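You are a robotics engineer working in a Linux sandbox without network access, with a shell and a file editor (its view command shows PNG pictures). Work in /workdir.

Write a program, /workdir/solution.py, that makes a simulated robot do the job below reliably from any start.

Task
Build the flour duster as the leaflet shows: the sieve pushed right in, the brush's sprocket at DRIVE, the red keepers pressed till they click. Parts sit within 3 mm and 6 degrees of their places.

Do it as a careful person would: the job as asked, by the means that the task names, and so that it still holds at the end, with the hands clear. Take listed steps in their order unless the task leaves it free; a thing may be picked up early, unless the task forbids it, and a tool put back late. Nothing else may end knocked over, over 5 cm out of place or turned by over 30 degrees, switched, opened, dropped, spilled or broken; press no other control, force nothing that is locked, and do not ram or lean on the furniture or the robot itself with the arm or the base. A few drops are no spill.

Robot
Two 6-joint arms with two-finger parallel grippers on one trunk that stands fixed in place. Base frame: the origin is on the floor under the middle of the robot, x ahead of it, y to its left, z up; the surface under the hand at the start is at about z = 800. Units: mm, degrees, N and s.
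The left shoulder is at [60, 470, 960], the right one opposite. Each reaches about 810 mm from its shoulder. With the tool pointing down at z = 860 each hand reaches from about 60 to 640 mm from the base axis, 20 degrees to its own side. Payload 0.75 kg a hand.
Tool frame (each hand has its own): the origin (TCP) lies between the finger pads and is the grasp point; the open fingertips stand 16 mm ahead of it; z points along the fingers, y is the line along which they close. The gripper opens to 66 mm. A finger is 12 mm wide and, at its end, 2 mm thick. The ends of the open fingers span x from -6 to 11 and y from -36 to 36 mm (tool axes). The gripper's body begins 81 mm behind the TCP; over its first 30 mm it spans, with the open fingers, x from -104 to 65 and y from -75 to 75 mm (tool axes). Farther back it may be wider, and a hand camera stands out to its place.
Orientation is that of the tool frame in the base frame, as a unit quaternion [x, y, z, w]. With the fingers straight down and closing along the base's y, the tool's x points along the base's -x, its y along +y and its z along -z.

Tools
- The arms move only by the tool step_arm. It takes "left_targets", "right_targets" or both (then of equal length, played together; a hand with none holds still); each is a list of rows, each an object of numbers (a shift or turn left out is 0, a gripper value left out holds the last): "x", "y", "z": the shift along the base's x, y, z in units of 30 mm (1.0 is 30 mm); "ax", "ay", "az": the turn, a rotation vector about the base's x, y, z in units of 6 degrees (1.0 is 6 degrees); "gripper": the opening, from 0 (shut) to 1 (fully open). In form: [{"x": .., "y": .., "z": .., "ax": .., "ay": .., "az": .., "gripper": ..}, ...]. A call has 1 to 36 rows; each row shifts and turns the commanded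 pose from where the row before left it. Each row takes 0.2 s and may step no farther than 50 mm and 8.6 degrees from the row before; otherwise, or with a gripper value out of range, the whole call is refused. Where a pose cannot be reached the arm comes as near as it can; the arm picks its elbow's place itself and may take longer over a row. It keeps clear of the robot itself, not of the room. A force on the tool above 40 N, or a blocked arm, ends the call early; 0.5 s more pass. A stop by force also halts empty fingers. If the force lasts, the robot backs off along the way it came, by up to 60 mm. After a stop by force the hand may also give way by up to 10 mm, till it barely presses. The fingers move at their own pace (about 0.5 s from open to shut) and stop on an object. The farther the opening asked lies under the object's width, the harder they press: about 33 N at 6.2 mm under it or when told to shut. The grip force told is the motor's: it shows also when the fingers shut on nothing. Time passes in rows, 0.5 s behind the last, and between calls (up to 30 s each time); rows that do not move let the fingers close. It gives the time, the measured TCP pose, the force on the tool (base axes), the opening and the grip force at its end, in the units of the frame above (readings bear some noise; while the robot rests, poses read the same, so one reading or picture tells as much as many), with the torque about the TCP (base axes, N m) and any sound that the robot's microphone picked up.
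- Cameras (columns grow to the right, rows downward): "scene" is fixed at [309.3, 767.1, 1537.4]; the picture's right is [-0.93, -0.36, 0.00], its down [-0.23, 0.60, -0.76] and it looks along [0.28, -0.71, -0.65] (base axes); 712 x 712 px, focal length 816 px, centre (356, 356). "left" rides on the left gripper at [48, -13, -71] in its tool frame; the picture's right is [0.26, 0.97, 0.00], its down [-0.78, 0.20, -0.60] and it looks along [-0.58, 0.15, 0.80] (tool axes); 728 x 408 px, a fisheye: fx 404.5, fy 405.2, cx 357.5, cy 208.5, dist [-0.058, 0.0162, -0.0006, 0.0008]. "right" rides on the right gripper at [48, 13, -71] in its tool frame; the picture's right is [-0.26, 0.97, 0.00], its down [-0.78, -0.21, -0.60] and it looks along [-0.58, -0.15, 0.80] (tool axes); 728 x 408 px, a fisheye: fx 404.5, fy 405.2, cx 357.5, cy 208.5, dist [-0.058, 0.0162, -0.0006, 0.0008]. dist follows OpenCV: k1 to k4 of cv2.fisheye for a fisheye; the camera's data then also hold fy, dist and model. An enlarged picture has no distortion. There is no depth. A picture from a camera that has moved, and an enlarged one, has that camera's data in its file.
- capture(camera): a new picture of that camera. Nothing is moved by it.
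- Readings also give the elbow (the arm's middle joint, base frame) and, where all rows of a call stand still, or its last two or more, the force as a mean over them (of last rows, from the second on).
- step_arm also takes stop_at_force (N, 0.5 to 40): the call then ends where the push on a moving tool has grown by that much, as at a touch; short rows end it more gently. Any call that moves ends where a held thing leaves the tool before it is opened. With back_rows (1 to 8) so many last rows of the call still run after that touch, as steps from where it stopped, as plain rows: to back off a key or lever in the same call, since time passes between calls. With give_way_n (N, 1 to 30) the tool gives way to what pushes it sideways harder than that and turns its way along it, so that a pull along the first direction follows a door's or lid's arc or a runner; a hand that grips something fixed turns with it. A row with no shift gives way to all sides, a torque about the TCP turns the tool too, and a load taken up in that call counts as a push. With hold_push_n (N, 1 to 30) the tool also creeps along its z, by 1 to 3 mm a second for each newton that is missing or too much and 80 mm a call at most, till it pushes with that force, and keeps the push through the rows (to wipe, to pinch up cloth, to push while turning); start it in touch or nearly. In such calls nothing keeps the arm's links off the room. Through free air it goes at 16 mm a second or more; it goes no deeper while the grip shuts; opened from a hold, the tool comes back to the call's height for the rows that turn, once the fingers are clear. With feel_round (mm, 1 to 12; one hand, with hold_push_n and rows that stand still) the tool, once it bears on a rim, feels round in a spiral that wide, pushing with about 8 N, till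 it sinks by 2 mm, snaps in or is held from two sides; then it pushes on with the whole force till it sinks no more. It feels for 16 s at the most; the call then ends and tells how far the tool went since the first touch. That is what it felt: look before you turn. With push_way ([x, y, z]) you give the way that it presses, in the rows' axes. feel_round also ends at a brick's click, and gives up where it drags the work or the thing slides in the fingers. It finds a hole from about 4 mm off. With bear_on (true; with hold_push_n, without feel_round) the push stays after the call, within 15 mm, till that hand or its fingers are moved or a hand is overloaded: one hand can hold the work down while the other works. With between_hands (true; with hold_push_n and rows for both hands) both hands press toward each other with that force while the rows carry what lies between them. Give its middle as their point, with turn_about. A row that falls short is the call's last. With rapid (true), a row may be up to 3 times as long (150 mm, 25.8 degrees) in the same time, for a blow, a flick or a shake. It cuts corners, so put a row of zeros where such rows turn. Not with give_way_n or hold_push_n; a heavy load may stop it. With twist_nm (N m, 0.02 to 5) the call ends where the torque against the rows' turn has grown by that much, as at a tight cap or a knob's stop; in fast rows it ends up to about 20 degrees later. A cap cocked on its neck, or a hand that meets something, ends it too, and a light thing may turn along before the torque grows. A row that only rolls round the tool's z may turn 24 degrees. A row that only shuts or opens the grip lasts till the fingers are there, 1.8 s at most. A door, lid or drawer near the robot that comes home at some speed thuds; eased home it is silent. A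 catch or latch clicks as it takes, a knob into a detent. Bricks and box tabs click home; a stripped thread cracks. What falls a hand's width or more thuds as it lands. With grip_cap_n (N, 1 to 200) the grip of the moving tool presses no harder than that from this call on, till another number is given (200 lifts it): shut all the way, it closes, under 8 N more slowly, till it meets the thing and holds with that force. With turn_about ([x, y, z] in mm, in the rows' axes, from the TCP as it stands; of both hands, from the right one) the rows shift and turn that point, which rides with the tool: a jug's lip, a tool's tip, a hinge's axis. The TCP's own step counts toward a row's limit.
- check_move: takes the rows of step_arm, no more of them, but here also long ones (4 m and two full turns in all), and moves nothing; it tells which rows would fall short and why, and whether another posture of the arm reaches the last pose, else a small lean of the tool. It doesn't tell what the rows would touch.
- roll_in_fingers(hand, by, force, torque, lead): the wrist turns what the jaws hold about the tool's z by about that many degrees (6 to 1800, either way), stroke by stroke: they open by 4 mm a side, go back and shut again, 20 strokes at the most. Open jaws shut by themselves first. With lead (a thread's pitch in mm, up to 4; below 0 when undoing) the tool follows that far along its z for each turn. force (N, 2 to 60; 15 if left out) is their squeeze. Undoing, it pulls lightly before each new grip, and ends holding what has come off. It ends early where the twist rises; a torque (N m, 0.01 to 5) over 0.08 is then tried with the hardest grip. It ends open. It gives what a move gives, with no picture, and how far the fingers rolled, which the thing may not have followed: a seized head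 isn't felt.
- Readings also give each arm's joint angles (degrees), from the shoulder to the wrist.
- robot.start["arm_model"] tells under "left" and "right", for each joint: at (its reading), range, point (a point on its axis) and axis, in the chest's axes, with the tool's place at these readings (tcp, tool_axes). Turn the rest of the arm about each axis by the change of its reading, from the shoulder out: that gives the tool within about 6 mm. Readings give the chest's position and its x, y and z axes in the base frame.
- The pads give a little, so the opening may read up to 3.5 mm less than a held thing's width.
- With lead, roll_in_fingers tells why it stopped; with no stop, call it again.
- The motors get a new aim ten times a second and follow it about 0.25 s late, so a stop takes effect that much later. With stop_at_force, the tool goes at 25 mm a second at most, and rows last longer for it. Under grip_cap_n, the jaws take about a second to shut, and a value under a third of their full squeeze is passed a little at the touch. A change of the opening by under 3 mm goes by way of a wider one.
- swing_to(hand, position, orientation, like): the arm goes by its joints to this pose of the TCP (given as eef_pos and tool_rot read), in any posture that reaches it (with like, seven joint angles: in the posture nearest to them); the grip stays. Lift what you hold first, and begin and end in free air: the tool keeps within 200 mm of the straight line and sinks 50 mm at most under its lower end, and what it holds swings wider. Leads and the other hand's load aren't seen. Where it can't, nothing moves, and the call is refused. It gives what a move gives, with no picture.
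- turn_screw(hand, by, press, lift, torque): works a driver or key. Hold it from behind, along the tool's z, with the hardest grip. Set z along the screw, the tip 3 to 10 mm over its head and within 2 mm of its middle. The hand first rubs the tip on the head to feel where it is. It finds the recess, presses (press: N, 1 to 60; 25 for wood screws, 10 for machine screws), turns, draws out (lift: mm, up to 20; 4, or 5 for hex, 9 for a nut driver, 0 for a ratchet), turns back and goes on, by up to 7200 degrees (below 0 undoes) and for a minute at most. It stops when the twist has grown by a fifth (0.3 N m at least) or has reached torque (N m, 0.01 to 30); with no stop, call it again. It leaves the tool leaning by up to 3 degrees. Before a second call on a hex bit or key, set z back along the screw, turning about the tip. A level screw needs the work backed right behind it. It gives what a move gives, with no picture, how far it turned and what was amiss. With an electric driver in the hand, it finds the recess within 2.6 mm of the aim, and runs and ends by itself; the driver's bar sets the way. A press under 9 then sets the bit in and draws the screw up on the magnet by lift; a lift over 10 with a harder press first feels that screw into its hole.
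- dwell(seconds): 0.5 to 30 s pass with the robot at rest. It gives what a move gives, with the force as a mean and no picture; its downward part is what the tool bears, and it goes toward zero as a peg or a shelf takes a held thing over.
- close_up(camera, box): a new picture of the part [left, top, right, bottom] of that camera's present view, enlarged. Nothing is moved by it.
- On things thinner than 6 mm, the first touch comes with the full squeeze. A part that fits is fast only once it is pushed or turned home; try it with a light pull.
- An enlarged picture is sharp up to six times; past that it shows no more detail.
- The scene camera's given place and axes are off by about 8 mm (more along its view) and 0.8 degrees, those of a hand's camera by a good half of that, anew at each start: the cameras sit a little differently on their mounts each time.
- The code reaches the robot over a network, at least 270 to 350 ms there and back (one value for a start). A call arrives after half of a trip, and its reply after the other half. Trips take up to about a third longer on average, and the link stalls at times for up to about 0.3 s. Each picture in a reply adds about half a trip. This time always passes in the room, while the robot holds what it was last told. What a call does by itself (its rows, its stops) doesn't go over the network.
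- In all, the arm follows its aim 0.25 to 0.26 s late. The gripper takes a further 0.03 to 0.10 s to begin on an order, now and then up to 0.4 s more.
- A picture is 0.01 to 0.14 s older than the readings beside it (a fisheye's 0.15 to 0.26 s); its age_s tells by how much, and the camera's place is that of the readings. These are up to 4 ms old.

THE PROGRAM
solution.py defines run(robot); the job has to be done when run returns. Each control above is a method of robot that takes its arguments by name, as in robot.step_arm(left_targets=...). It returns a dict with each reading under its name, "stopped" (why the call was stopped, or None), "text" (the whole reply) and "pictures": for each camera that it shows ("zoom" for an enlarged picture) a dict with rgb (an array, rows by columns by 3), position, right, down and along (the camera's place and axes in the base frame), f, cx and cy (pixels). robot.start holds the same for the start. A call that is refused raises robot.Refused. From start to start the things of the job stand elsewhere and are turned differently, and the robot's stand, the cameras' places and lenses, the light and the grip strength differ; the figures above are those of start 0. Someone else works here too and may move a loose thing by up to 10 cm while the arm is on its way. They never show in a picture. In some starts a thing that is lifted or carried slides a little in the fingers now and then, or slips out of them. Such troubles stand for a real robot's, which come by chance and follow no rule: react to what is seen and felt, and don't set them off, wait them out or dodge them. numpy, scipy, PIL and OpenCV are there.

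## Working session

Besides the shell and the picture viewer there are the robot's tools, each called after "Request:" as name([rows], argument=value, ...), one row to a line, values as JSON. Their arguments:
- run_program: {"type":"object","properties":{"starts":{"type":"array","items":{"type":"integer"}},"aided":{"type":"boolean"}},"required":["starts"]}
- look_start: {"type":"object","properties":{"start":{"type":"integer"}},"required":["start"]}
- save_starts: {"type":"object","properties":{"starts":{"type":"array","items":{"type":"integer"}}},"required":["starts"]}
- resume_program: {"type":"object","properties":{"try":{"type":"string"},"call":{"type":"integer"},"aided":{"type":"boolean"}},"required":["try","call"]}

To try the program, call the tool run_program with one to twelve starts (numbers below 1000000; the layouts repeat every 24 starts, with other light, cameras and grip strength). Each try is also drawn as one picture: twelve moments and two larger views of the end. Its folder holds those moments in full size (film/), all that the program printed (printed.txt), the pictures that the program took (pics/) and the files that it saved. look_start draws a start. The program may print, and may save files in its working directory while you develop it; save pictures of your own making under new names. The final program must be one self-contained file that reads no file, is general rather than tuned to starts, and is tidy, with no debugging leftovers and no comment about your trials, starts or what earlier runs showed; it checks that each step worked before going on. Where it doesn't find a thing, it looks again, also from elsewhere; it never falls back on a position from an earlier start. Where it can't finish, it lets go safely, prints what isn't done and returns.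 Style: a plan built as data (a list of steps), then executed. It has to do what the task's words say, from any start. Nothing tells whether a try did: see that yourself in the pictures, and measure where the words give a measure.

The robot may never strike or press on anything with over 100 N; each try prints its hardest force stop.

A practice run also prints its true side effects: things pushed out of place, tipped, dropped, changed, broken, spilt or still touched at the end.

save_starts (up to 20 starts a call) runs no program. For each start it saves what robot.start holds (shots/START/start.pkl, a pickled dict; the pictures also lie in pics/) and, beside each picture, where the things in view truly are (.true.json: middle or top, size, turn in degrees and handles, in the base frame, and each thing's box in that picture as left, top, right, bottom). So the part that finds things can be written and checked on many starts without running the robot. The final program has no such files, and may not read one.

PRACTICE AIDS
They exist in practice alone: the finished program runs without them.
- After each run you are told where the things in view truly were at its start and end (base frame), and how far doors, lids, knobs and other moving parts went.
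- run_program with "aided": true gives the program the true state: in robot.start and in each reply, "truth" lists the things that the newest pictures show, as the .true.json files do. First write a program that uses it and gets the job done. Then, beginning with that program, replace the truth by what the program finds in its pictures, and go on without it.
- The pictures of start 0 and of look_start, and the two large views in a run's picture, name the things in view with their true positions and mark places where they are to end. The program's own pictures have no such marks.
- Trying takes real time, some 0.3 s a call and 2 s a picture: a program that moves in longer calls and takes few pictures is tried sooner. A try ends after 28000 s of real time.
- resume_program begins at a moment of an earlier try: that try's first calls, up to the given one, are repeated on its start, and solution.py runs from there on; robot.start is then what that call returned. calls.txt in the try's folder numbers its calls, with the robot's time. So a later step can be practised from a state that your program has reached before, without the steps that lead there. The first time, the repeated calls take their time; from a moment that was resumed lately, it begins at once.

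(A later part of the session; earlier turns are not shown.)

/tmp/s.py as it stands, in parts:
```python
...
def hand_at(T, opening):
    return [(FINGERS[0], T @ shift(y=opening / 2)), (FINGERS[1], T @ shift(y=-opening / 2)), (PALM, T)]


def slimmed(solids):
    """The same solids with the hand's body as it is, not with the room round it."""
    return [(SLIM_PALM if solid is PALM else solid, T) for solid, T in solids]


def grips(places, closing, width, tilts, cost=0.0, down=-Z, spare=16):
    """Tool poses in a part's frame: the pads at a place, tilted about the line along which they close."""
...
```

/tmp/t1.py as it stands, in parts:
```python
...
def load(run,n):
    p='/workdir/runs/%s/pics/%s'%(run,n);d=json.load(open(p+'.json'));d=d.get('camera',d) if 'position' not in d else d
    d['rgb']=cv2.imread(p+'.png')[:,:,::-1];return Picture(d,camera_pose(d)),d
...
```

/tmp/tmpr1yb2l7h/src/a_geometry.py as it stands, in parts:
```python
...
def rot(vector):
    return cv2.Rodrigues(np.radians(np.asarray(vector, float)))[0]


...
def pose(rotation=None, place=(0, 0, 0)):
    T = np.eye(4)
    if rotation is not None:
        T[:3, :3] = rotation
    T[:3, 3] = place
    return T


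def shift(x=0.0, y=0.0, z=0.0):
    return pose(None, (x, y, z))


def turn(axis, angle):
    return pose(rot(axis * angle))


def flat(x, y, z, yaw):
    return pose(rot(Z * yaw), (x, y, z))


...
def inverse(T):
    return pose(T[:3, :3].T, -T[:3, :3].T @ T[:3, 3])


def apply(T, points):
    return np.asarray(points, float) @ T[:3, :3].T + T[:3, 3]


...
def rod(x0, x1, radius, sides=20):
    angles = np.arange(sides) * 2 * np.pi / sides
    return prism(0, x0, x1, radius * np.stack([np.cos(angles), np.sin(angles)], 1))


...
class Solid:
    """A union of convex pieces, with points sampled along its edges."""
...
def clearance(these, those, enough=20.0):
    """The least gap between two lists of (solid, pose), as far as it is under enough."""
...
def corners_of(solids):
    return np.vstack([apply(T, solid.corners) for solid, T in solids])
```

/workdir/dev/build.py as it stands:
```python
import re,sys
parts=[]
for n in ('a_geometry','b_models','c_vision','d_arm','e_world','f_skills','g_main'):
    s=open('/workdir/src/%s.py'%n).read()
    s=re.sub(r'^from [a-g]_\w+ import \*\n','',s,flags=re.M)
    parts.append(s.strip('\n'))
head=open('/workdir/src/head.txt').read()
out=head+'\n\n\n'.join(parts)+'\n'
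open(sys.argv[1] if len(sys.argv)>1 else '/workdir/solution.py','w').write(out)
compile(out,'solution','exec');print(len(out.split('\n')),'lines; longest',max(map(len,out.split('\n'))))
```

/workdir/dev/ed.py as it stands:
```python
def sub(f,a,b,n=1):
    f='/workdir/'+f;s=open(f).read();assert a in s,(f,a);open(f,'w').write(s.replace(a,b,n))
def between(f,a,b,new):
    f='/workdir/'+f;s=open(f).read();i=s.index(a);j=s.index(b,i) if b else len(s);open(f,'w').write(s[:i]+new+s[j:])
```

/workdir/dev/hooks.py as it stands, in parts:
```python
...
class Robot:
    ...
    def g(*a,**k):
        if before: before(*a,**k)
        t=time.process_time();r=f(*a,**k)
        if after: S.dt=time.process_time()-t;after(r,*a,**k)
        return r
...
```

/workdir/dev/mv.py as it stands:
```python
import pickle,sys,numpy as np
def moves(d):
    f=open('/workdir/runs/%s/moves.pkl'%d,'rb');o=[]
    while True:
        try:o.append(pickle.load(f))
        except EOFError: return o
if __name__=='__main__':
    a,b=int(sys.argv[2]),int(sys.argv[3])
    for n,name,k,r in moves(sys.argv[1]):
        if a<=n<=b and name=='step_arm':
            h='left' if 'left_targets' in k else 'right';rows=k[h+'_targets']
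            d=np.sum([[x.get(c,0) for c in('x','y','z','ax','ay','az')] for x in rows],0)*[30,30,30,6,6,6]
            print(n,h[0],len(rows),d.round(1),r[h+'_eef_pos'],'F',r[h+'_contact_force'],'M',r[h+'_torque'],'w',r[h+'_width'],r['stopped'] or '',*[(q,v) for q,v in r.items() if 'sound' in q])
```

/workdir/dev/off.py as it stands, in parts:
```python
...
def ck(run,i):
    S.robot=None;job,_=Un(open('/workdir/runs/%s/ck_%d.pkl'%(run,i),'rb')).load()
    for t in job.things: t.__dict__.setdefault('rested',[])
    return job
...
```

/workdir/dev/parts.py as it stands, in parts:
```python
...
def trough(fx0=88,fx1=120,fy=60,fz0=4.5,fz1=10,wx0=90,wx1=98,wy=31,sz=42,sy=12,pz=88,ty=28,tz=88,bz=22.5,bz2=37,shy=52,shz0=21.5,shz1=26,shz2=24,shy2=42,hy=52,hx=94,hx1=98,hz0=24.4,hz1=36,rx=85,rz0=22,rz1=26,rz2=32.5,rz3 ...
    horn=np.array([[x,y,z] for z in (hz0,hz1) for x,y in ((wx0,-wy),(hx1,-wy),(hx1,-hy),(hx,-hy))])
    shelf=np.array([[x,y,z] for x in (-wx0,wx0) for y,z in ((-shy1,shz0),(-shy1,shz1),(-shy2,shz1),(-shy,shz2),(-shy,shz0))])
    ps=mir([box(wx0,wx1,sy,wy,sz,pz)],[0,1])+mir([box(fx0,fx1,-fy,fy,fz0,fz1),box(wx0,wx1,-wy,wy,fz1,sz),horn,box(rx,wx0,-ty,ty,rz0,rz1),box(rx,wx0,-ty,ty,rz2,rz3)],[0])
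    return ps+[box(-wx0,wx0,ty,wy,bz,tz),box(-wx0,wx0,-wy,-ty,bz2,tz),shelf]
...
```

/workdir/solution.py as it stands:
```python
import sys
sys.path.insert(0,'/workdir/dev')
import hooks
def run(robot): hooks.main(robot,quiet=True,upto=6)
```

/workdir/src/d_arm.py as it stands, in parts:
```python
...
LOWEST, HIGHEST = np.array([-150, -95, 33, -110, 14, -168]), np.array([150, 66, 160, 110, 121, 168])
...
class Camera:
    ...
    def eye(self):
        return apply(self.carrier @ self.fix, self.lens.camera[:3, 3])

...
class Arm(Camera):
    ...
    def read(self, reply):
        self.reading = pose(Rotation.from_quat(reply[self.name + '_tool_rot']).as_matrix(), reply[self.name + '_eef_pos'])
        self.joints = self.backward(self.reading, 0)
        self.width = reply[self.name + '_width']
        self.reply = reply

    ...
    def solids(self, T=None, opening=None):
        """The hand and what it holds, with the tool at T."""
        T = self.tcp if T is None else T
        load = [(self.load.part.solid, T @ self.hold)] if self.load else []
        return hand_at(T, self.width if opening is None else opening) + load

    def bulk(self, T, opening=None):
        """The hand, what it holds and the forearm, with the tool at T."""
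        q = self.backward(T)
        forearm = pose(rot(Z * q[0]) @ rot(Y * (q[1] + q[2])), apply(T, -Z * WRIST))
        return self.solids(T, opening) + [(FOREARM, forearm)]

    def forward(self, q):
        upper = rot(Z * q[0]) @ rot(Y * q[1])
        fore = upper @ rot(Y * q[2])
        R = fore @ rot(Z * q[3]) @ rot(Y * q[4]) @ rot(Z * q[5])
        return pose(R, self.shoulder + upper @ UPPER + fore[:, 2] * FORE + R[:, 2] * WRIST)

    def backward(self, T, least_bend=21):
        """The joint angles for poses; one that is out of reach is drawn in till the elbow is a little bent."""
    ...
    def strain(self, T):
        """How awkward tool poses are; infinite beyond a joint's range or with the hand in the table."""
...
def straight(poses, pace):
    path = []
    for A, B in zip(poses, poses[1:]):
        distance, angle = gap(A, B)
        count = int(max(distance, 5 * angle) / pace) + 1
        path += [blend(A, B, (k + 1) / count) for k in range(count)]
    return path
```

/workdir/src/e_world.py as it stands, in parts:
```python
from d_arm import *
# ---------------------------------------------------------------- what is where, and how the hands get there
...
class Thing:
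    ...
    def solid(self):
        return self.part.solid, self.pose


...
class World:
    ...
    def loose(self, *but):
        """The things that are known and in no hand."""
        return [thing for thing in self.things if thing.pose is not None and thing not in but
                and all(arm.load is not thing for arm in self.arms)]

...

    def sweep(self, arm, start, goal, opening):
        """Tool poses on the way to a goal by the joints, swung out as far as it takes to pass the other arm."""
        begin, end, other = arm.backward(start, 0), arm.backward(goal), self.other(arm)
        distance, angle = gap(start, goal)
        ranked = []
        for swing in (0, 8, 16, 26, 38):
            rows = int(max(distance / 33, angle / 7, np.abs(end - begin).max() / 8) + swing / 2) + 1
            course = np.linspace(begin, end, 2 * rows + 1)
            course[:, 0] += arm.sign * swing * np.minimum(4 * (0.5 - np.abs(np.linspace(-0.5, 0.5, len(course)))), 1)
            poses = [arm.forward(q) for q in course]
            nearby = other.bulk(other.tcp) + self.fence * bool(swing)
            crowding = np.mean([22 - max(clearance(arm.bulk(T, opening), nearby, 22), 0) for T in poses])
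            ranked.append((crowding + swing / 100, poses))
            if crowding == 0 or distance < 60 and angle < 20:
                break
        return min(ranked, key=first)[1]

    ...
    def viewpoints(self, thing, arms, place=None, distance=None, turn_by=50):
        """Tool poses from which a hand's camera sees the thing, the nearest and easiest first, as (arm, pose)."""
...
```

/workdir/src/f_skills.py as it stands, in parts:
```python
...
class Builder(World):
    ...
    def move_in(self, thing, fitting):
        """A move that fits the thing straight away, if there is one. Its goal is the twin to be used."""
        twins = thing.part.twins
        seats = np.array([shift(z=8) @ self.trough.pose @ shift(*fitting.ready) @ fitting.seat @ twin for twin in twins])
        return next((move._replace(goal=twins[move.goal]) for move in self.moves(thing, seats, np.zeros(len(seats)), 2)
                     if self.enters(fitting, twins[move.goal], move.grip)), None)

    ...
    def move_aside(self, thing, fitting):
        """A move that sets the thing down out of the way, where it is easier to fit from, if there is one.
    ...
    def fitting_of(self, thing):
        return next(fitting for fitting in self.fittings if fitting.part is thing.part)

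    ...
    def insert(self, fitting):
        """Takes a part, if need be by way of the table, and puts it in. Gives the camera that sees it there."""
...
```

```bash
cd /workdir && cat > dev/t103.py <<'E'
import sys;sys.path.insert(0,'/workdir/dev')
from off import *
from mv import moves
job=ck('039_start103',5);arm=job.left
M={n:(k,r) for n,name,k,r in moves('039_start103')}
def T_of(r): return pose(Rotation.from_quat(r['left_tool_rot']).as_matrix(),r['left_eef_pos'])
T=T_of(M[126][1])
grip=[g for g in SIEVE.grips if np.allclose(apply(g.pose,PAD),(-72,-8.8,12))]
S0=flat(730.7,258.8,816.3,19.9)
hold=inverse(arm.forward(arm.backward(T_of(M[125][1]),0)+arm.offsets))@S0
timer=[(Solid([rod(0,56,32)[:,::-1]+(540,500,800)],step=8),np.eye(4))]
print(corners_of(job.fence).min(0),corners_of(job.fence).max(0), apply(job.room,STORES.pieces[1]).min(0),apply(job.room,STORES.pieces[1]).max(0))
for n in (127,128):
  for row in M[n][0]['left_targets']:
    T=pose(rot(6*np.array([row.get(c,0) for c in('ax','ay','az')]))@T[:3,:3],T[:3,3]+30*np.array([row.get(c,0) for c in 'xyz']))
    q=arm.backward(T,0);W=arm.forward(q+arm.offsets)
    hand=slimmed(hand_at(W,2.5));load=[(SIEVE.solid,W@hold)]
    droop=[(SIEVE.solid,W@shift(*PAD)@turn(Y,-17.5)@shift(*-PAD)@hold)]
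    print(n,W[:3,3].round(),q.round(),'hand %.0f load %.0f drooped %.0f | fence hand %.0f load %.0f'%(clearance(hand,timer,99),clearance(load,timer,99),clearance(droop,timer,99),clearance(hand,job.fence,99),clearance(load,job.fence,99)),'low',corners_of(load)[:,2].min().round(),corners_of(droop)[:,2].min().round(), (W@hold)[:3,3].round())
E
python dev/t103.py; grep -n "def clearance" -A22 src/a_geometry.py; python - <<'E'
import json,glob
for s in (7,):
  for f in glob.glob('/workdir/shots/%d/*.true.json'%s)+glob.glob('/workdir/shots/%d/*/*.true.json'%s):
    d=json.load(open(f))
    for t in (d if isinstance(d,list) else d.get('things',d)):
        if isinstance(t,dict) and ('timer' in t['name'] or 'dial' in t['name']): print(f,t)
E
```

```text
[487.1 454.6 800. ] [ 927.5  716.9 1043. ] [487.1 454.6 800. ] [614.6 555.2 870. ]
127 [656. 224. 862.] [-32.  52.  53.  39.  55. 114.] hand 99 load 99 drooped 99 | fence hand 99 load 99 low 844.0 796.0 [727. 260. 844.]
127 [655. 224. 880.] [-32.  51.  52.  38.  57. 115.] hand 99 load 99 drooped 99 | fence hand 99 load 99 low 862.0 815.0 [727. 260. 863.]
127 [655. 224. 880.] [-32.  51.  52.  38.  57. 115.] hand 99 load 99 drooped 99 | fence hand 99 load 99 low 862.0 815.0 [727. 260. 863.]
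127 [651. 240. 885.] [-30.  49.  53.  35.  58. 112.] hand 99 load 99 drooped 99 | fence hand 99 load 99 low 859.0 812.0 [718. 283. 864.]
127 [646. 257. 890.] [-29.  47.  55.  33.  60. 109.] hand 99 load 99 drooped 99 | fence hand 99 load 80 low 854.0 807.0 [708. 304. 865.]
127 [640. 272. 899.] [-27.  45.  56.  31.  62. 106.] hand 99 load 99 drooped 99 | fence hand 89 load 57 low 854.0 808.0 [698. 323. 871.]
127 [635. 286. 908.] [-26.  43.  57.  28.  64. 103.] hand 99 load 99 drooped 99 | fence hand 74 load 37 low 854.0 809.0 [687. 341. 876.]
127 [628. 300. 917.] [-24.  41.  58.  26.  66.  99.] hand 99 load 99 drooped 99 | fence hand 75 load 18 low 854.0 810.0 [674. 358. 881.]
127 [622. 313. 925.] [-23.  40.  59.  24.  68.  95.] hand 99 load 89 drooped 91 | fence hand 72 load 2 low 854.0 811.0 [661. 374. 886.]
127 [614. 326. 933.] [-21.  38.  60.  22.  69.  92.] hand 99 load 66 drooped 67 | fence hand 70 load -12 low 854.0 812.0 [646. 389. 890.]
127 [607. 339. 940.] [-20.  36.  61.  20.  71.  88.] hand 99 load 43 drooped 43 | fence hand 73 load -20 low 854.0 814.0 [632. 402. 894.]
127 [598. 350. 947.] [-18.  34.  63.  18.  73.  84.] hand 99 load 17 drooped 23 | fence hand 65 load -22 low 854.0 815.0 [615. 414. 898.]
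127 [590. 362. 953.] [-17.  33.  64.  16.  75.  79.] hand 99 load -2 drooped 4 | fence hand 53 load -16 low 854.0 816.0 [599. 425. 901.]
127 [580. 373. 958.] [-15.  31.  65.  14.  76.  75.] hand 99 load -2 drooped -13 | fence hand 45 load -16 low 854.0 817.0 [583. 435. 903.]
127 [571. 383. 962.] [-14.  30.  67.  12.  77.  71.] hand 99 load -2 drooped -18 | fence hand 29 load -16 low 854.0 818.0 [566. 443. 906.]
127 [561. 393. 965.] [-12.  28.  68.  11.  78.  66.] hand 99 load 0 drooped -23 | fence hand 34 load -15 low 853.0 819.0 [548. 449. 907.]
127 [551. 402. 968.] [-11.  26.  70.   9.  79.  61.] hand 99 load 4 drooped -27 | fence hand 13 load -12 low 854.0 820.0 [532. 455. 908.]
127 [541. 410. 970.] [-10.  25.  72.   7.  80.  57.] hand 98 load 11 drooped -8 | fence hand 17 load -10 low 853.0 821.0 [514. 459. 909.]
127 [531. 418. 971.] [-8. 23. 74.  5. 80. 52.] hand 99 load 23 drooped 11 | fence hand 22 load 4 low 854.0 822.0 [498. 462. 909.]
127 [520. 425. 970.] [-7. 22. 77.  4. 81. 47.] hand 98 load 32 drooped 21 | fence hand 24 load 16 low 854.0 822.0 [481. 463. 908.]
127 [510. 432. 970.] [-5. 20. 79.  2. 81. 42.] hand 96 load 37 drooped 19 | fence hand 24 load 22 low 854.0 822.0 [466. 464. 908.]
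127 [499. 438. 970.] [-4. 19. 81.  0. 81. 37.] hand 94 load 41 drooped 23 | fence hand 30 load 27 low 853.0 822.0 [450. 463. 908.]
127 [488. 444. 969.] [-2. 18. 84. -1. 81. 33.] hand 92 load 47 drooped 33 | fence hand 44 load 30 low 854.0 822.0 [436. 461. 908.]
127 [478. 449. 967.] [-1. 16. 86. -3. 81. 28.] hand 87 load 53 drooped 43 | fence hand 34 load 37 low 853.0 821.0 [423. 458. 906.]
127 [468. 454. 965.] [ 1. 15. 89. -5. 80. 23.] hand 84 load 68 drooped 56 | fence hand 27 load 48 low 853.0 821.0 [411. 455. 905.]
127 [457. 457. 961.] [ 2. 14. 92. -7. 80. 18.] hand 79 load 76 drooped 72 | fence hand 36 load 55 low 852.0 819.0 [399. 451. 903.]
127 [447. 461. 957.] [ 4. 12. 95. -8. 79. 14.] hand 83 load 77 drooped 76 | fence hand 47 load 57 low 852.0 819.0 [388. 447. 902.]
127 [436. 464. 952.] [  5.  11.  97. -10.  79.   9.] hand 80 load 78 drooped 78 | fence hand 56 load 59 low 852.0 818.0 [378. 442. 899.]
127 [426. 466. 947.] [  6.  10. 100. -12.  78.   5.] hand 82 load 78 drooped 79 | fence hand 61 load 60 low 852.0 817.0 [369. 436. 896.]
127 [416. 468. 941.] [  8.   9. 103. -14.  77.   0.] hand 85 load 80 drooped 81 | fence hand 64 load 59 low 852.0 815.0 [361. 431. 893.]
127 [406. 470. 935.] [  9.   9. 106. -15.  76.  -4.] hand 84 load 87 drooped 88 | fence hand 68 load 60 low 852.0 814.0 [354. 425. 890.]
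127 [397. 471. 929.] [ 11.   8. 109. -17.  75.  -8.] hand 86 load 92 drooped 93 | fence hand 70 load 57 low 851.0 813.0 [348. 420. 886.]
127 [387. 472. 922.] [ 12.   7. 112. -19.  73. -13.] hand 84 load 94 drooped 94 | fence hand 67 load 54 low 851.0 811.0 [343. 415. 882.]
127 [378. 472. 915.] [ 14.   7. 115. -21.  72. -17.] hand 82 load 88 drooped 95 | fence hand 60 load 59 low 851.0 810.0 [340. 409. 878.]
127 [370. 472. 908.] [ 15.   6. 117. -23.  71. -21.] hand 78 load 80 drooped 98 | fence hand 56 load 57 low 851.0 809.0 [337. 405. 874.]
127 [361. 472. 902.] [ 16.   6. 120. -25.  69. -24.] hand 71 load 81 drooped 91 | fence hand 48 load 56 low 851.0 808.0 [335. 400. 871.]
128 [353. 471. 895.] [ 18.   5. 123. -27.  68. -28.] hand 63 load 86 drooped 78 | fence hand 43 load 59 low 851.0 806.0 [333. 397. 867.]
128 [345. 470. 889.] [ 19.   5. 125. -29.  67. -32.] hand 63 load 89 drooped 80 | fence hand 50 load 71 low 851.0 805.0 [333. 393. 863.]
128 [338. 469. 883.] [ 21.   5. 128. -31.  65. -35.] hand 75 load 93 drooped 92 | fence hand 62 load 82 low 850.0 804.0 [333. 391. 859.]
128 [331. 468. 878.] [ 22.   5. 130. -34.  64. -39.] hand 93 load 99 drooped 99 | fence hand 70 load 87 low 851.0 804.0 [333. 389. 856.]
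128 [324. 467. 872.] [ 24.   5. 133. -36.  63. -42.] hand 99 load 99 drooped 99 | fence hand 88 load 99 low 850.0 803.0 [334. 387. 853.]
128 [324. 467. 872.] [ 24.   5. 133. -36.  63. -42.] hand 99 load 99 drooped 99 | fence hand 88 load 99 low 850.0 803.0 [334. 387. 853.]
128 [321. 466. 852.] [ 24.   9. 134. -37.  61. -39.] hand 99 load 99 drooped 99 | fence hand 91 load 99 low 831.0 783.0 [331. 386. 833.]
128 [321. 466. 837.] [ 24.  11. 134. -38.  58. -37.] hand 99 load 99 drooped 99 | fence hand 91 load 99 low 816.0 768.0 [331. 386. 818.]
128 [321. 466. 823.] [ 24.  14. 135. -39.  56. -35.] hand 99 load 99 drooped 99 | fence hand 91 load 99 low 801.0 754.0 [330. 386. 803.]
128 [321. 466. 823.] [ 24.  14. 135. -39.  56. -35.] hand 99 load 99 drooped 99 | fence hand 91 load 99 low 801.0 754.0 [330. 386. 803.]
194:def clearance(these, those, enough=20.0):
195-    """The least gap between two lists of (solid, pose), as far as it is under enough."""
196-    least = enough
197-    for one, other in itertools.product(these, those):
198-        if norm(apply(one[1], one[0].middle) - apply(other[1], other[0].middle)) < one[0].radius + other[0].radius + least:
199-            for (solid, T), (skin, S) in ((one, other), (other, one)):
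200-                points = apply(inverse(T) @ S, skin.skin)
201-                points = points[((points > solid.low - least) & (points < solid.high + least)).all(1)]
202-                if len(points):
203-                    least = min(least, -solid.depth(points).max())
204-                if least < -2:
205-                    return least
206-    return least
207-
208-
209-def corners_of(solids):
210-    return np.vstack([apply(T, solid.corners) for solid, T in solids])
```

```bash
cd /workdir && cp -r src dev/src_038 && python - <<'E'
import sys;sys.path.insert(0,'dev')
from ed import *
import os;os.chdir('/workdir')
print(open('dev/ed.py').read())
E
ls runs | tail -60 | tr '\n' ' '; sed -n 100,135p src/e_world.py
```

```text
def sub(f,a,b,n=1):
    f='/workdir/'+f;s=open(f).read();assert a in s,(f,a);open(f,'w').write(s.replace(a,b,n))
def between(f,a,b,new):
    f='/workdir/'+f;s=open(f).read();i=s.index(a);j=s.index(b,i) if b else len(s);open(f,'w').write(s[:i]+new+s[j:])

029_start6 030_start0 030_start10 030_start12 030_start13 030_start14 030_start16 030_start17 030_start18 030_start20 030_start7 030_start8 030_start9 031_start0 031_start10 031_start19 031_start21 031_start23 031_start3 031_start7 031_start9 032_start31 032_start43 033_start24 033_start25 033_start26 033_start27 033_start28 033_start29 033_start30 033_start32 033_start33 033_start34 033_start35 033_start55 037_start37 037_start38 037_start39 037_start40 037_start41 037_start42 037_start44 037_start45 037_start47 037_start518 037_start540 037_start55 038_start100 038_start101 038_start102 038_start103 038_start104 038_start105 038_start106 038_start107 038_start108 038_start109 038_start110 038_start111 039_start103     def crowds_fence(self, solids):
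        """By how much a hand comes too near the stores. Its load may droop in the fingers."""
        drooped = [(solid, shift(z=-0.4 * solid.radius) @ T) for solid, T in solids[3:]]
        return 15 - max(clearance(slimmed(solids) + drooped, self.fence, 15), -2)

    def route(self, arm, start, goal, opening):
        """The lowest way to a pose that keeps clear of everything: up, across and down."""
        sweep, ranked = self.sweep(arm, start, goal, opening), []
        corners = corners_of(arm.solids(np.eye(4), opening))
        obstacles = [thing.solid for thing in self.loose()] + [(BOARD_WITH_RESTS, T) for T in self.boards]
        for height in (18, 45, 62, 85, 110, 135, 170)[gap(start, goal)[0] > 60:]:
            lifts = [max(TABLE + height - apply(T, corners)[:, 2].min(), 0) for T in sweep]
            path = [arm.forward(arm.backward(shift(z=lift) @ T, 21 + min(lift / 6, 13))) for lift, T in zip(lifts, sweep)]
            if height == 170 or all(clearance(arm.solids(T, opening), obstacles, 12) >= 12 for T in path):
                tight = max(self.crowds_fence(arm.solids(T, opening)) for T in path)
                ranked.append((tight + height / 40, path))
                if tight <= 0:
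                    break
        path = min(ranked, key=first)[1]
        rise = straight([start, path[0]], 25) + [path[0]] if gap(start, path[0])[0] > 3 else []
        fall = [path[-1]] + straight([path[-1], goal], 20) if gap(path[-1], goal)[0] > 3 else []
        return rise + path[2::2] + fall

    def gets_past(self, arm, goal):
        """Whether a free hand gets to a pose, and home from there, past the other arm with its load."""
        other = self.other(arm)
        busy = other.bulk(other.tcp)
        least = min(clearance(arm.bulk(arm.tcp, WIDE), busy) - 3, 12)
        return not other.load or all(clearance(arm.bulk(T, WIDE), busy) >= least
                                     for ends in ((arm.tcp, goal), (goal, arm.home)) for T in self.route(arm, *ends, WIDE))

    def travel(self, arm, goal, opening=None, beside_other=False):
        if not beside_other:
            self.park(self.other(arm))
        arm.follow(self.route(arm, arm.tcp, goal, max(opening or 0, arm.width)), opening)
```

```bash
cd /workdir && python - <<'E'
import sys;sys.path.insert(0,'dev')
from ed import *
between('src/e_world.py','    def sweep(self','    def gets_past','''    def sweep(self, arm, start, goal, opening, detour):
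        """Tool poses on the way to a goal by the joints, swung in by a detour and out as far as it takes to pass
        the other arm."""
        begin, end, other = arm.backward(start, 0), arm.backward(goal), self.other(arm)
        distance, angle = gap(start, goal)
        ranked = []
        for swing in (0, 8, 16, 26, 38):
            rows = int(max(distance / 33, angle / 7, np.abs(end - begin).max() / 8) + abs(swing - detour) / 2) + 1
            course = np.linspace(begin, end, 2 * rows + 1)
            bulge = np.minimum(4 * (0.5 - np.abs(np.linspace(-0.5, 0.5, len(course)))), 1)
            course[:, 0] += arm.sign * (swing - detour) * bulge
            poses = [arm.forward(q) for q in course]
            nearby = other.bulk(other.tcp) + self.fence * (swing > detour)
            crowding = np.mean([22 - max(clearance(arm.bulk(T, opening), nearby, 22), 0) for T in poses])
            ranked.append((crowding + swing / 100, poses))
            if crowding == 0 or distance < 60 and angle < 20:
                break
        return min(ranked, key=first)[1]

    def crowds_fence(self, solids):
        """By how much a hand comes too near the stores. Its load may droop in the fingers."""
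        drooped = [(solid, shift(z=-0.4 * solid.radius) @ T) for solid, T in solids[3:]]
        return 18 - max(clearance(slimmed(solids) + solids[3:] + drooped, self.fence, 18), -2)

    def crossings(self, arm, start, goal, opening):
        """Ways across that pass over the parts, the plainest and lowest first, as (cost, poses)."""
        corners = corners_of(arm.solids(np.eye(4), opening))
        obstacles = [thing.solid for thing in self.loose()] + [(BOARD_WITH_RESTS, T) for T in self.boards]
        for detour in (0, 8, 16, 26):
            sweep = self.sweep(arm, start, goal, opening, detour)
            for height in (18, 45, 62, 85, 110, 135, 170)[gap(start, goal)[0] > 60:]:
                lifts = [max(TABLE + height - apply(T, corners)[:, 2].min(), 0) for T in sweep]
                path = [arm.forward(arm.backward(shift(z=up) @ T, 21 + min(up / 6, 13))) for up, T in zip(lifts, sweep)]
                if height == 170 or all(clearance(arm.solids(T, opening), obstacles, 12) >= 12 for T in path):
                    yield height / 40 + detour / 6, path

    def route(self, arm, start, goal, opening):
        """The easiest way to a pose that keeps clear of everything: up, across and down."""
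        ranked = []
        for cost, path in self.crossings(arm, start, goal, opening):
            tight = [self.crowds_fence(arm.solids(T, opening)) for T in path]
            ranked.append((cost + max(tight) + 3 * np.mean(tight), path))
            if max(tight) <= 0:
                break
        path = min(ranked, key=first)[1]
        rise = straight([start, path[0]], 25) + [path[0]] if gap(start, path[0])[0] > 3 else []
        fall = [path[-1]] + straight([path[-1], goal], 20) if gap(path[-1], goal)[0] > 3 else []
        return rise + path[2::2] + fall

''')
sub('src/e_world.py','slimmed(solids) + solids[3:] + drooped','slimmed(solids) + drooped')
E
cat > dev/troute.py <<'E'
import sys,glob;sys.path.insert(0,'/workdir/dev')
from off import *
import importlib.util,types
old={}
s=open('/workdir/dev/src_038/e_world.py').read()
exec(s.replace('from d_arm import *',''),dict(vars(e_world)),old)
g=dict(vars(e_world));exec(s.replace('from d_arm import *',''),g);OW=g['World']
class Old(Builder):
    sweep=OW.sweep;route=OW.route;crowds_fence=OW.crowds_fence
def measure(job,arm,start,goal,op):
    out=[]
    for cls in (Old,Builder):
        job.__class__=cls;t=time.process_time();p=job.route(arm,start,goal,op);dt=time.process_time()-t
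        p=straight([start]+p,15)
        def cl(T,d):
            so=arm.solids(T,op);return clearance(slimmed(so)+[(a,shift(z=-d*a.radius)@b) for a,b in so[3:]],job.fence,30)
        q=arm.backward(np.array(p))-arm.offsets
        other=job.other(arm)
        out.append((min(cl(T,0) for T in p),min(cl(T,.4) for T in p[3:-3] or p),min(clearance(arm.bulk(T,op),other.bulk(other.tcp),40) for T in p),len(p),dt,np.minimum(q-LOWEST,HIGHEST-q).min()))
    return out
runs=sys.argv[1:]
for run in runs:
  for i in (4,5):
    job=ck(run,i);arm=job.left
    for a in job.arms: a.joints=a.backward(a.home)-a.offsets;a.width=WIDE
    if i==4: job.reserved=[(OUTLINE,job.work),(FOREGROUND,job.work)]
    for thing in job.loose(job.trough):
        if thing.pose[1,3]<100: continue
        f=job.fitting_of(thing);job.__class__=Builder
        mv=(job.move_in(thing,f) if i==5 else None);goal=None
        if mv: goal=job.trough.pose@shift(*f.hover)@f.seat@mv.goal@mv.grip.pose
        else:
            mv=job.move_aside(thing,f)
            if mv: goal=shift(z=18)@mv.goal@mv.grip.pose
        if not mv or mv.arm is not arm: continue
        view=next(job.viewpoints(thing,[arm]),None)
        legs=[]
        at=thing.pose@mv.grip.pose
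        if view: legs+=[('view',arm.home,view[1],WIDE,False),('before',view[1],at@shift(z=-BEFORE),WIDE,False)]
        legs+=[('carry',shift(z=22)@at,goal,mv.grip.width,True),('back',goal@shift(z=-35),arm.home,WIDE,False)]
        for tag,a,b,op,loaded in legs:
            arm.load,arm.hold=(thing,inverse(mv.grip.pose)) if loaded else (None,None)
            o,n=measure(job,arm,a,b,op)
            if min(o[:2]+n[:2])<13 or n[2]<20 or n[5]<0 or n[4]>2: print(run,i,thing.name,tag,'old %.0f %.0f oth %.0f n%d %.1fs lim %.0f'%o,'| new %.0f %.0f oth %.0f n%d %.1fs lim %.0f'%n,flush=True)
        arm.load=None
E
(python dev/troute.py 039_start103 $(cd runs; ls -d 033_*) > /tmp/r1.txt 2>&1 &  python dev/troute.py $(cd runs; ls -d 037_*) > /tmp/r2.txt 2>&1; wait); cat /tmp/r1.txt /tmp/r2.txt
```

```text
033_start24 4 sieve before old 12 28 oth 40 n12 0.1s lim 8 | new 12 12 oth 40 n30 0.9s lim 8
033_start24 5 sieve before old 4 4 oth 40 n87 0.4s lim 10 | new 9 9 oth 40 n79 1.9s lim 11
033_start28 5 bearing before old 13 13 oth 40 n64 0.3s lim 17 | new 23 23 oth 40 n41 0.4s lim 26
033_start29 5 sieve carry old 9 9 oth 40 n85 0.5s lim 11 | new 30 30 oth 40 n75 0.8s lim 11
033_start29 5 bearing carry old 5 5 oth 40 n62 0.3s lim 12 | new 5 5 oth 40 n62 0.3s lim 12
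Traceback (most recent call last):
  File "/workdir/dev/troute.py", line 24, in <module>
    job=ck(run,i);arm=job.left
  File "/workdir/dev/off.py", line 7, in ck
    S.robot=None;job,_=Un(open('/workdir/runs/%s/ck_%d.pkl'%(run,i),'rb')).load()
                          ~~~~^^^^^^^^^^^^^^^^^^^^^^^^^^^^^^^^^^^^^^^^^^^
FileNotFoundError: [Errno 2] No such file or directory: '/workdir/runs/033_start55/ck_4.pkl'
037_start45 4 bearing carry old 14 15 oth 40 n58 0.3s lim 17 | new 12 12 oth 40 n72 0.2s lim 12
037_start45 5 bearing carry old 14 15 oth 40 n58 0.4s lim 17 | new 12 12 oth 40 n72 0.4s lim 12
037_start518 5 sieve carry old 30 30 oth 40 n84 0.2s lim -1 | new 30 30 oth 40 n84 0.2s lim -1
```

```bash
cd /workdir && cat > dev/t103b.py <<'E'
import sys;sys.argv=sys.argv[:1];sys.path.insert(0,'/workdir/dev')
exec(open('/workdir/dev/troute.py').read())
from mv import moves
job=ck('039_start103',5);arm=job.left
for a in job.arms: a.joints=a.backward(a.home)-a.offsets
M={n:(k,r) for n,name,k,r in moves('039_start103')}
def W(n): r=M[n][1];return arm.forward(arm.backward(pose(Rotation.from_quat(r['left_tool_rot']).as_matrix(),r['left_eef_pos']),0)+arm.offsets)
sieve=job.things[2];arm.load=sieve;arm.hold=inverse(W(125))@flat(730.7,258.8,816.3,19.9)
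print(measure(job,arm,W(126),W(128),2.5))
for T in job.route(arm,W(126),W(128),2.5)[::2]: print(T[:3,3].round(),arm.backward(T).round(),(T@arm.hold)[:3,3].round(),round(clearance(slimmed(arm.solids(T,2.5)),job.fence,80)))
# random carries near the stores
rng=np.random.default_rng(0);res=[]
for k in range(150):
    thing=job.things[rng.choice([2,2,4,6])];part=thing.part
    for _ in range(3000):
        g=part.grips[rng.integers(len(part.grips))]
        A=flat(rng.uniform(450,760),rng.uniform(100,420),830,rng.uniform(-180,180));B=flat(rng.uniform(270,480),rng.uniform(100,520),820,rng.uniform(-180,180))
        arm.load,arm.hold=thing,inverse(g.pose)
        if all(arm.strain(P@g.pose)<25 and clearance(slimmed(arm.solids(P@g.pose,g.width)),job.fence,20)>=20 for P in (A,B)): break
    else: continue
    o,n=measure(job,arm,A@g.pose,B@g.pose,g.width);res.append((o,n))
r=np.array(res);print(len(r))
for j,t in enumerate(('old','new')): print(t,'rigid<10:',(r[:,j,0]<10).sum(),'<0:',(r[:,j,0]<0).sum(),'droop<5:',(r[:,j,1]<5).sum(),'other<20',(r[:,j,2]<20).sum(),'lim<0',(r[:,j,5]<0).sum(),'n',r[:,j,3].mean(),'dt',r[:,j,4].mean(),r[:,j,4].max())
print(r[r[:,1,:2].min(1)<8].round(0))
E
python dev/t103b.py
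```

```text
[(np.float64(-26.669210208866616), np.float64(-26.669210208866616), 40, 108, 0.5444454489999999, np.float64(13.014262788582919)), (np.float64(22.37379004607659), np.float64(18.431283600026404), 40, 124, 1.1043946950000003, np.float64(12.036588577019025))]
[656. 225. 865.] [-31.  52.  53.  37.  56. 113.] [727. 261. 848.] 80
[654. 225. 909.] [-31.  49.  50.  34.  61. 117.] [726. 262. 892.] 80
[653. 226. 953.] [-31.  47.  45.  33.  66. 122.] [725. 263. 935.] 80
[642. 237. 966.] [-30.  45.  45.  29.  70. 116.] [708. 280. 943.] 80
[618. 257. 994.] [-28.  41.  45.  23.  79. 104.] [669. 312. 960.] 66
[ 591.  274. 1019.] [-27.  37.  45.  18.  87.  91.] [623. 336. 974.] 40
[ 565.  301. 1037.] [-23.  33.  47.  13.  93.  76.] [574. 363. 984.] 23
[ 539.  336. 1047.] [-19.  28.  53.   8.  97.  60.] [523. 391. 988.] 49
[ 510.  365. 1048.] [-14.  23.  61.   2.  98.  43.] [472. 406. 987.] 52
[ 479.  388. 1045.] [-10.  17.  70.  -3.  98.  26.] [425. 408. 986.] 57
[ 447.  405. 1035.] [-5. 12. 80. -9. 97.  9.] [385. 401. 981.] 57
[ 416.  417. 1018.] [ -1.   8.  90. -14.  94.  -6.] [354. 388. 973.] 70
[388. 432. 998.] [  5.   4. 100. -20.  90. -21.] [336. 379. 961.] 80
[362. 448. 977.] [ 13.   1. 111. -26.  86. -35.] [330. 377. 949.] 80
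[338. 459. 957.] [ 20.  -1. 120. -32.  82. -48.] [332. 379. 938.] 78
[328. 463. 955.] [ 23.  -3. 124. -35.  82. -55.] [336. 382. 939.] 80
[328. 463. 917.] [ 23.   1. 127. -36.  75. -50.] [336. 382. 900.] 80
[328. 463. 878.] [ 23.   7. 130. -37.  69. -45.] [336. 382. 862.] 80
150
old rigid<10: 3 <0: 2 droop<5: 3 other<20 0 lim<0 0 n 63.4 dt 0.17861268766000063 0.9709112999999974
new rigid<10: 0 <0: 0 droop<5: 0 other<20 0 lim<0 0 n 63.74666666666667 dt 0.21272840337333315 3.2571324660000016
[]
```

```bash
cd /workdir && python dev/build.py
```

```text
2066 lines; longest 125
```

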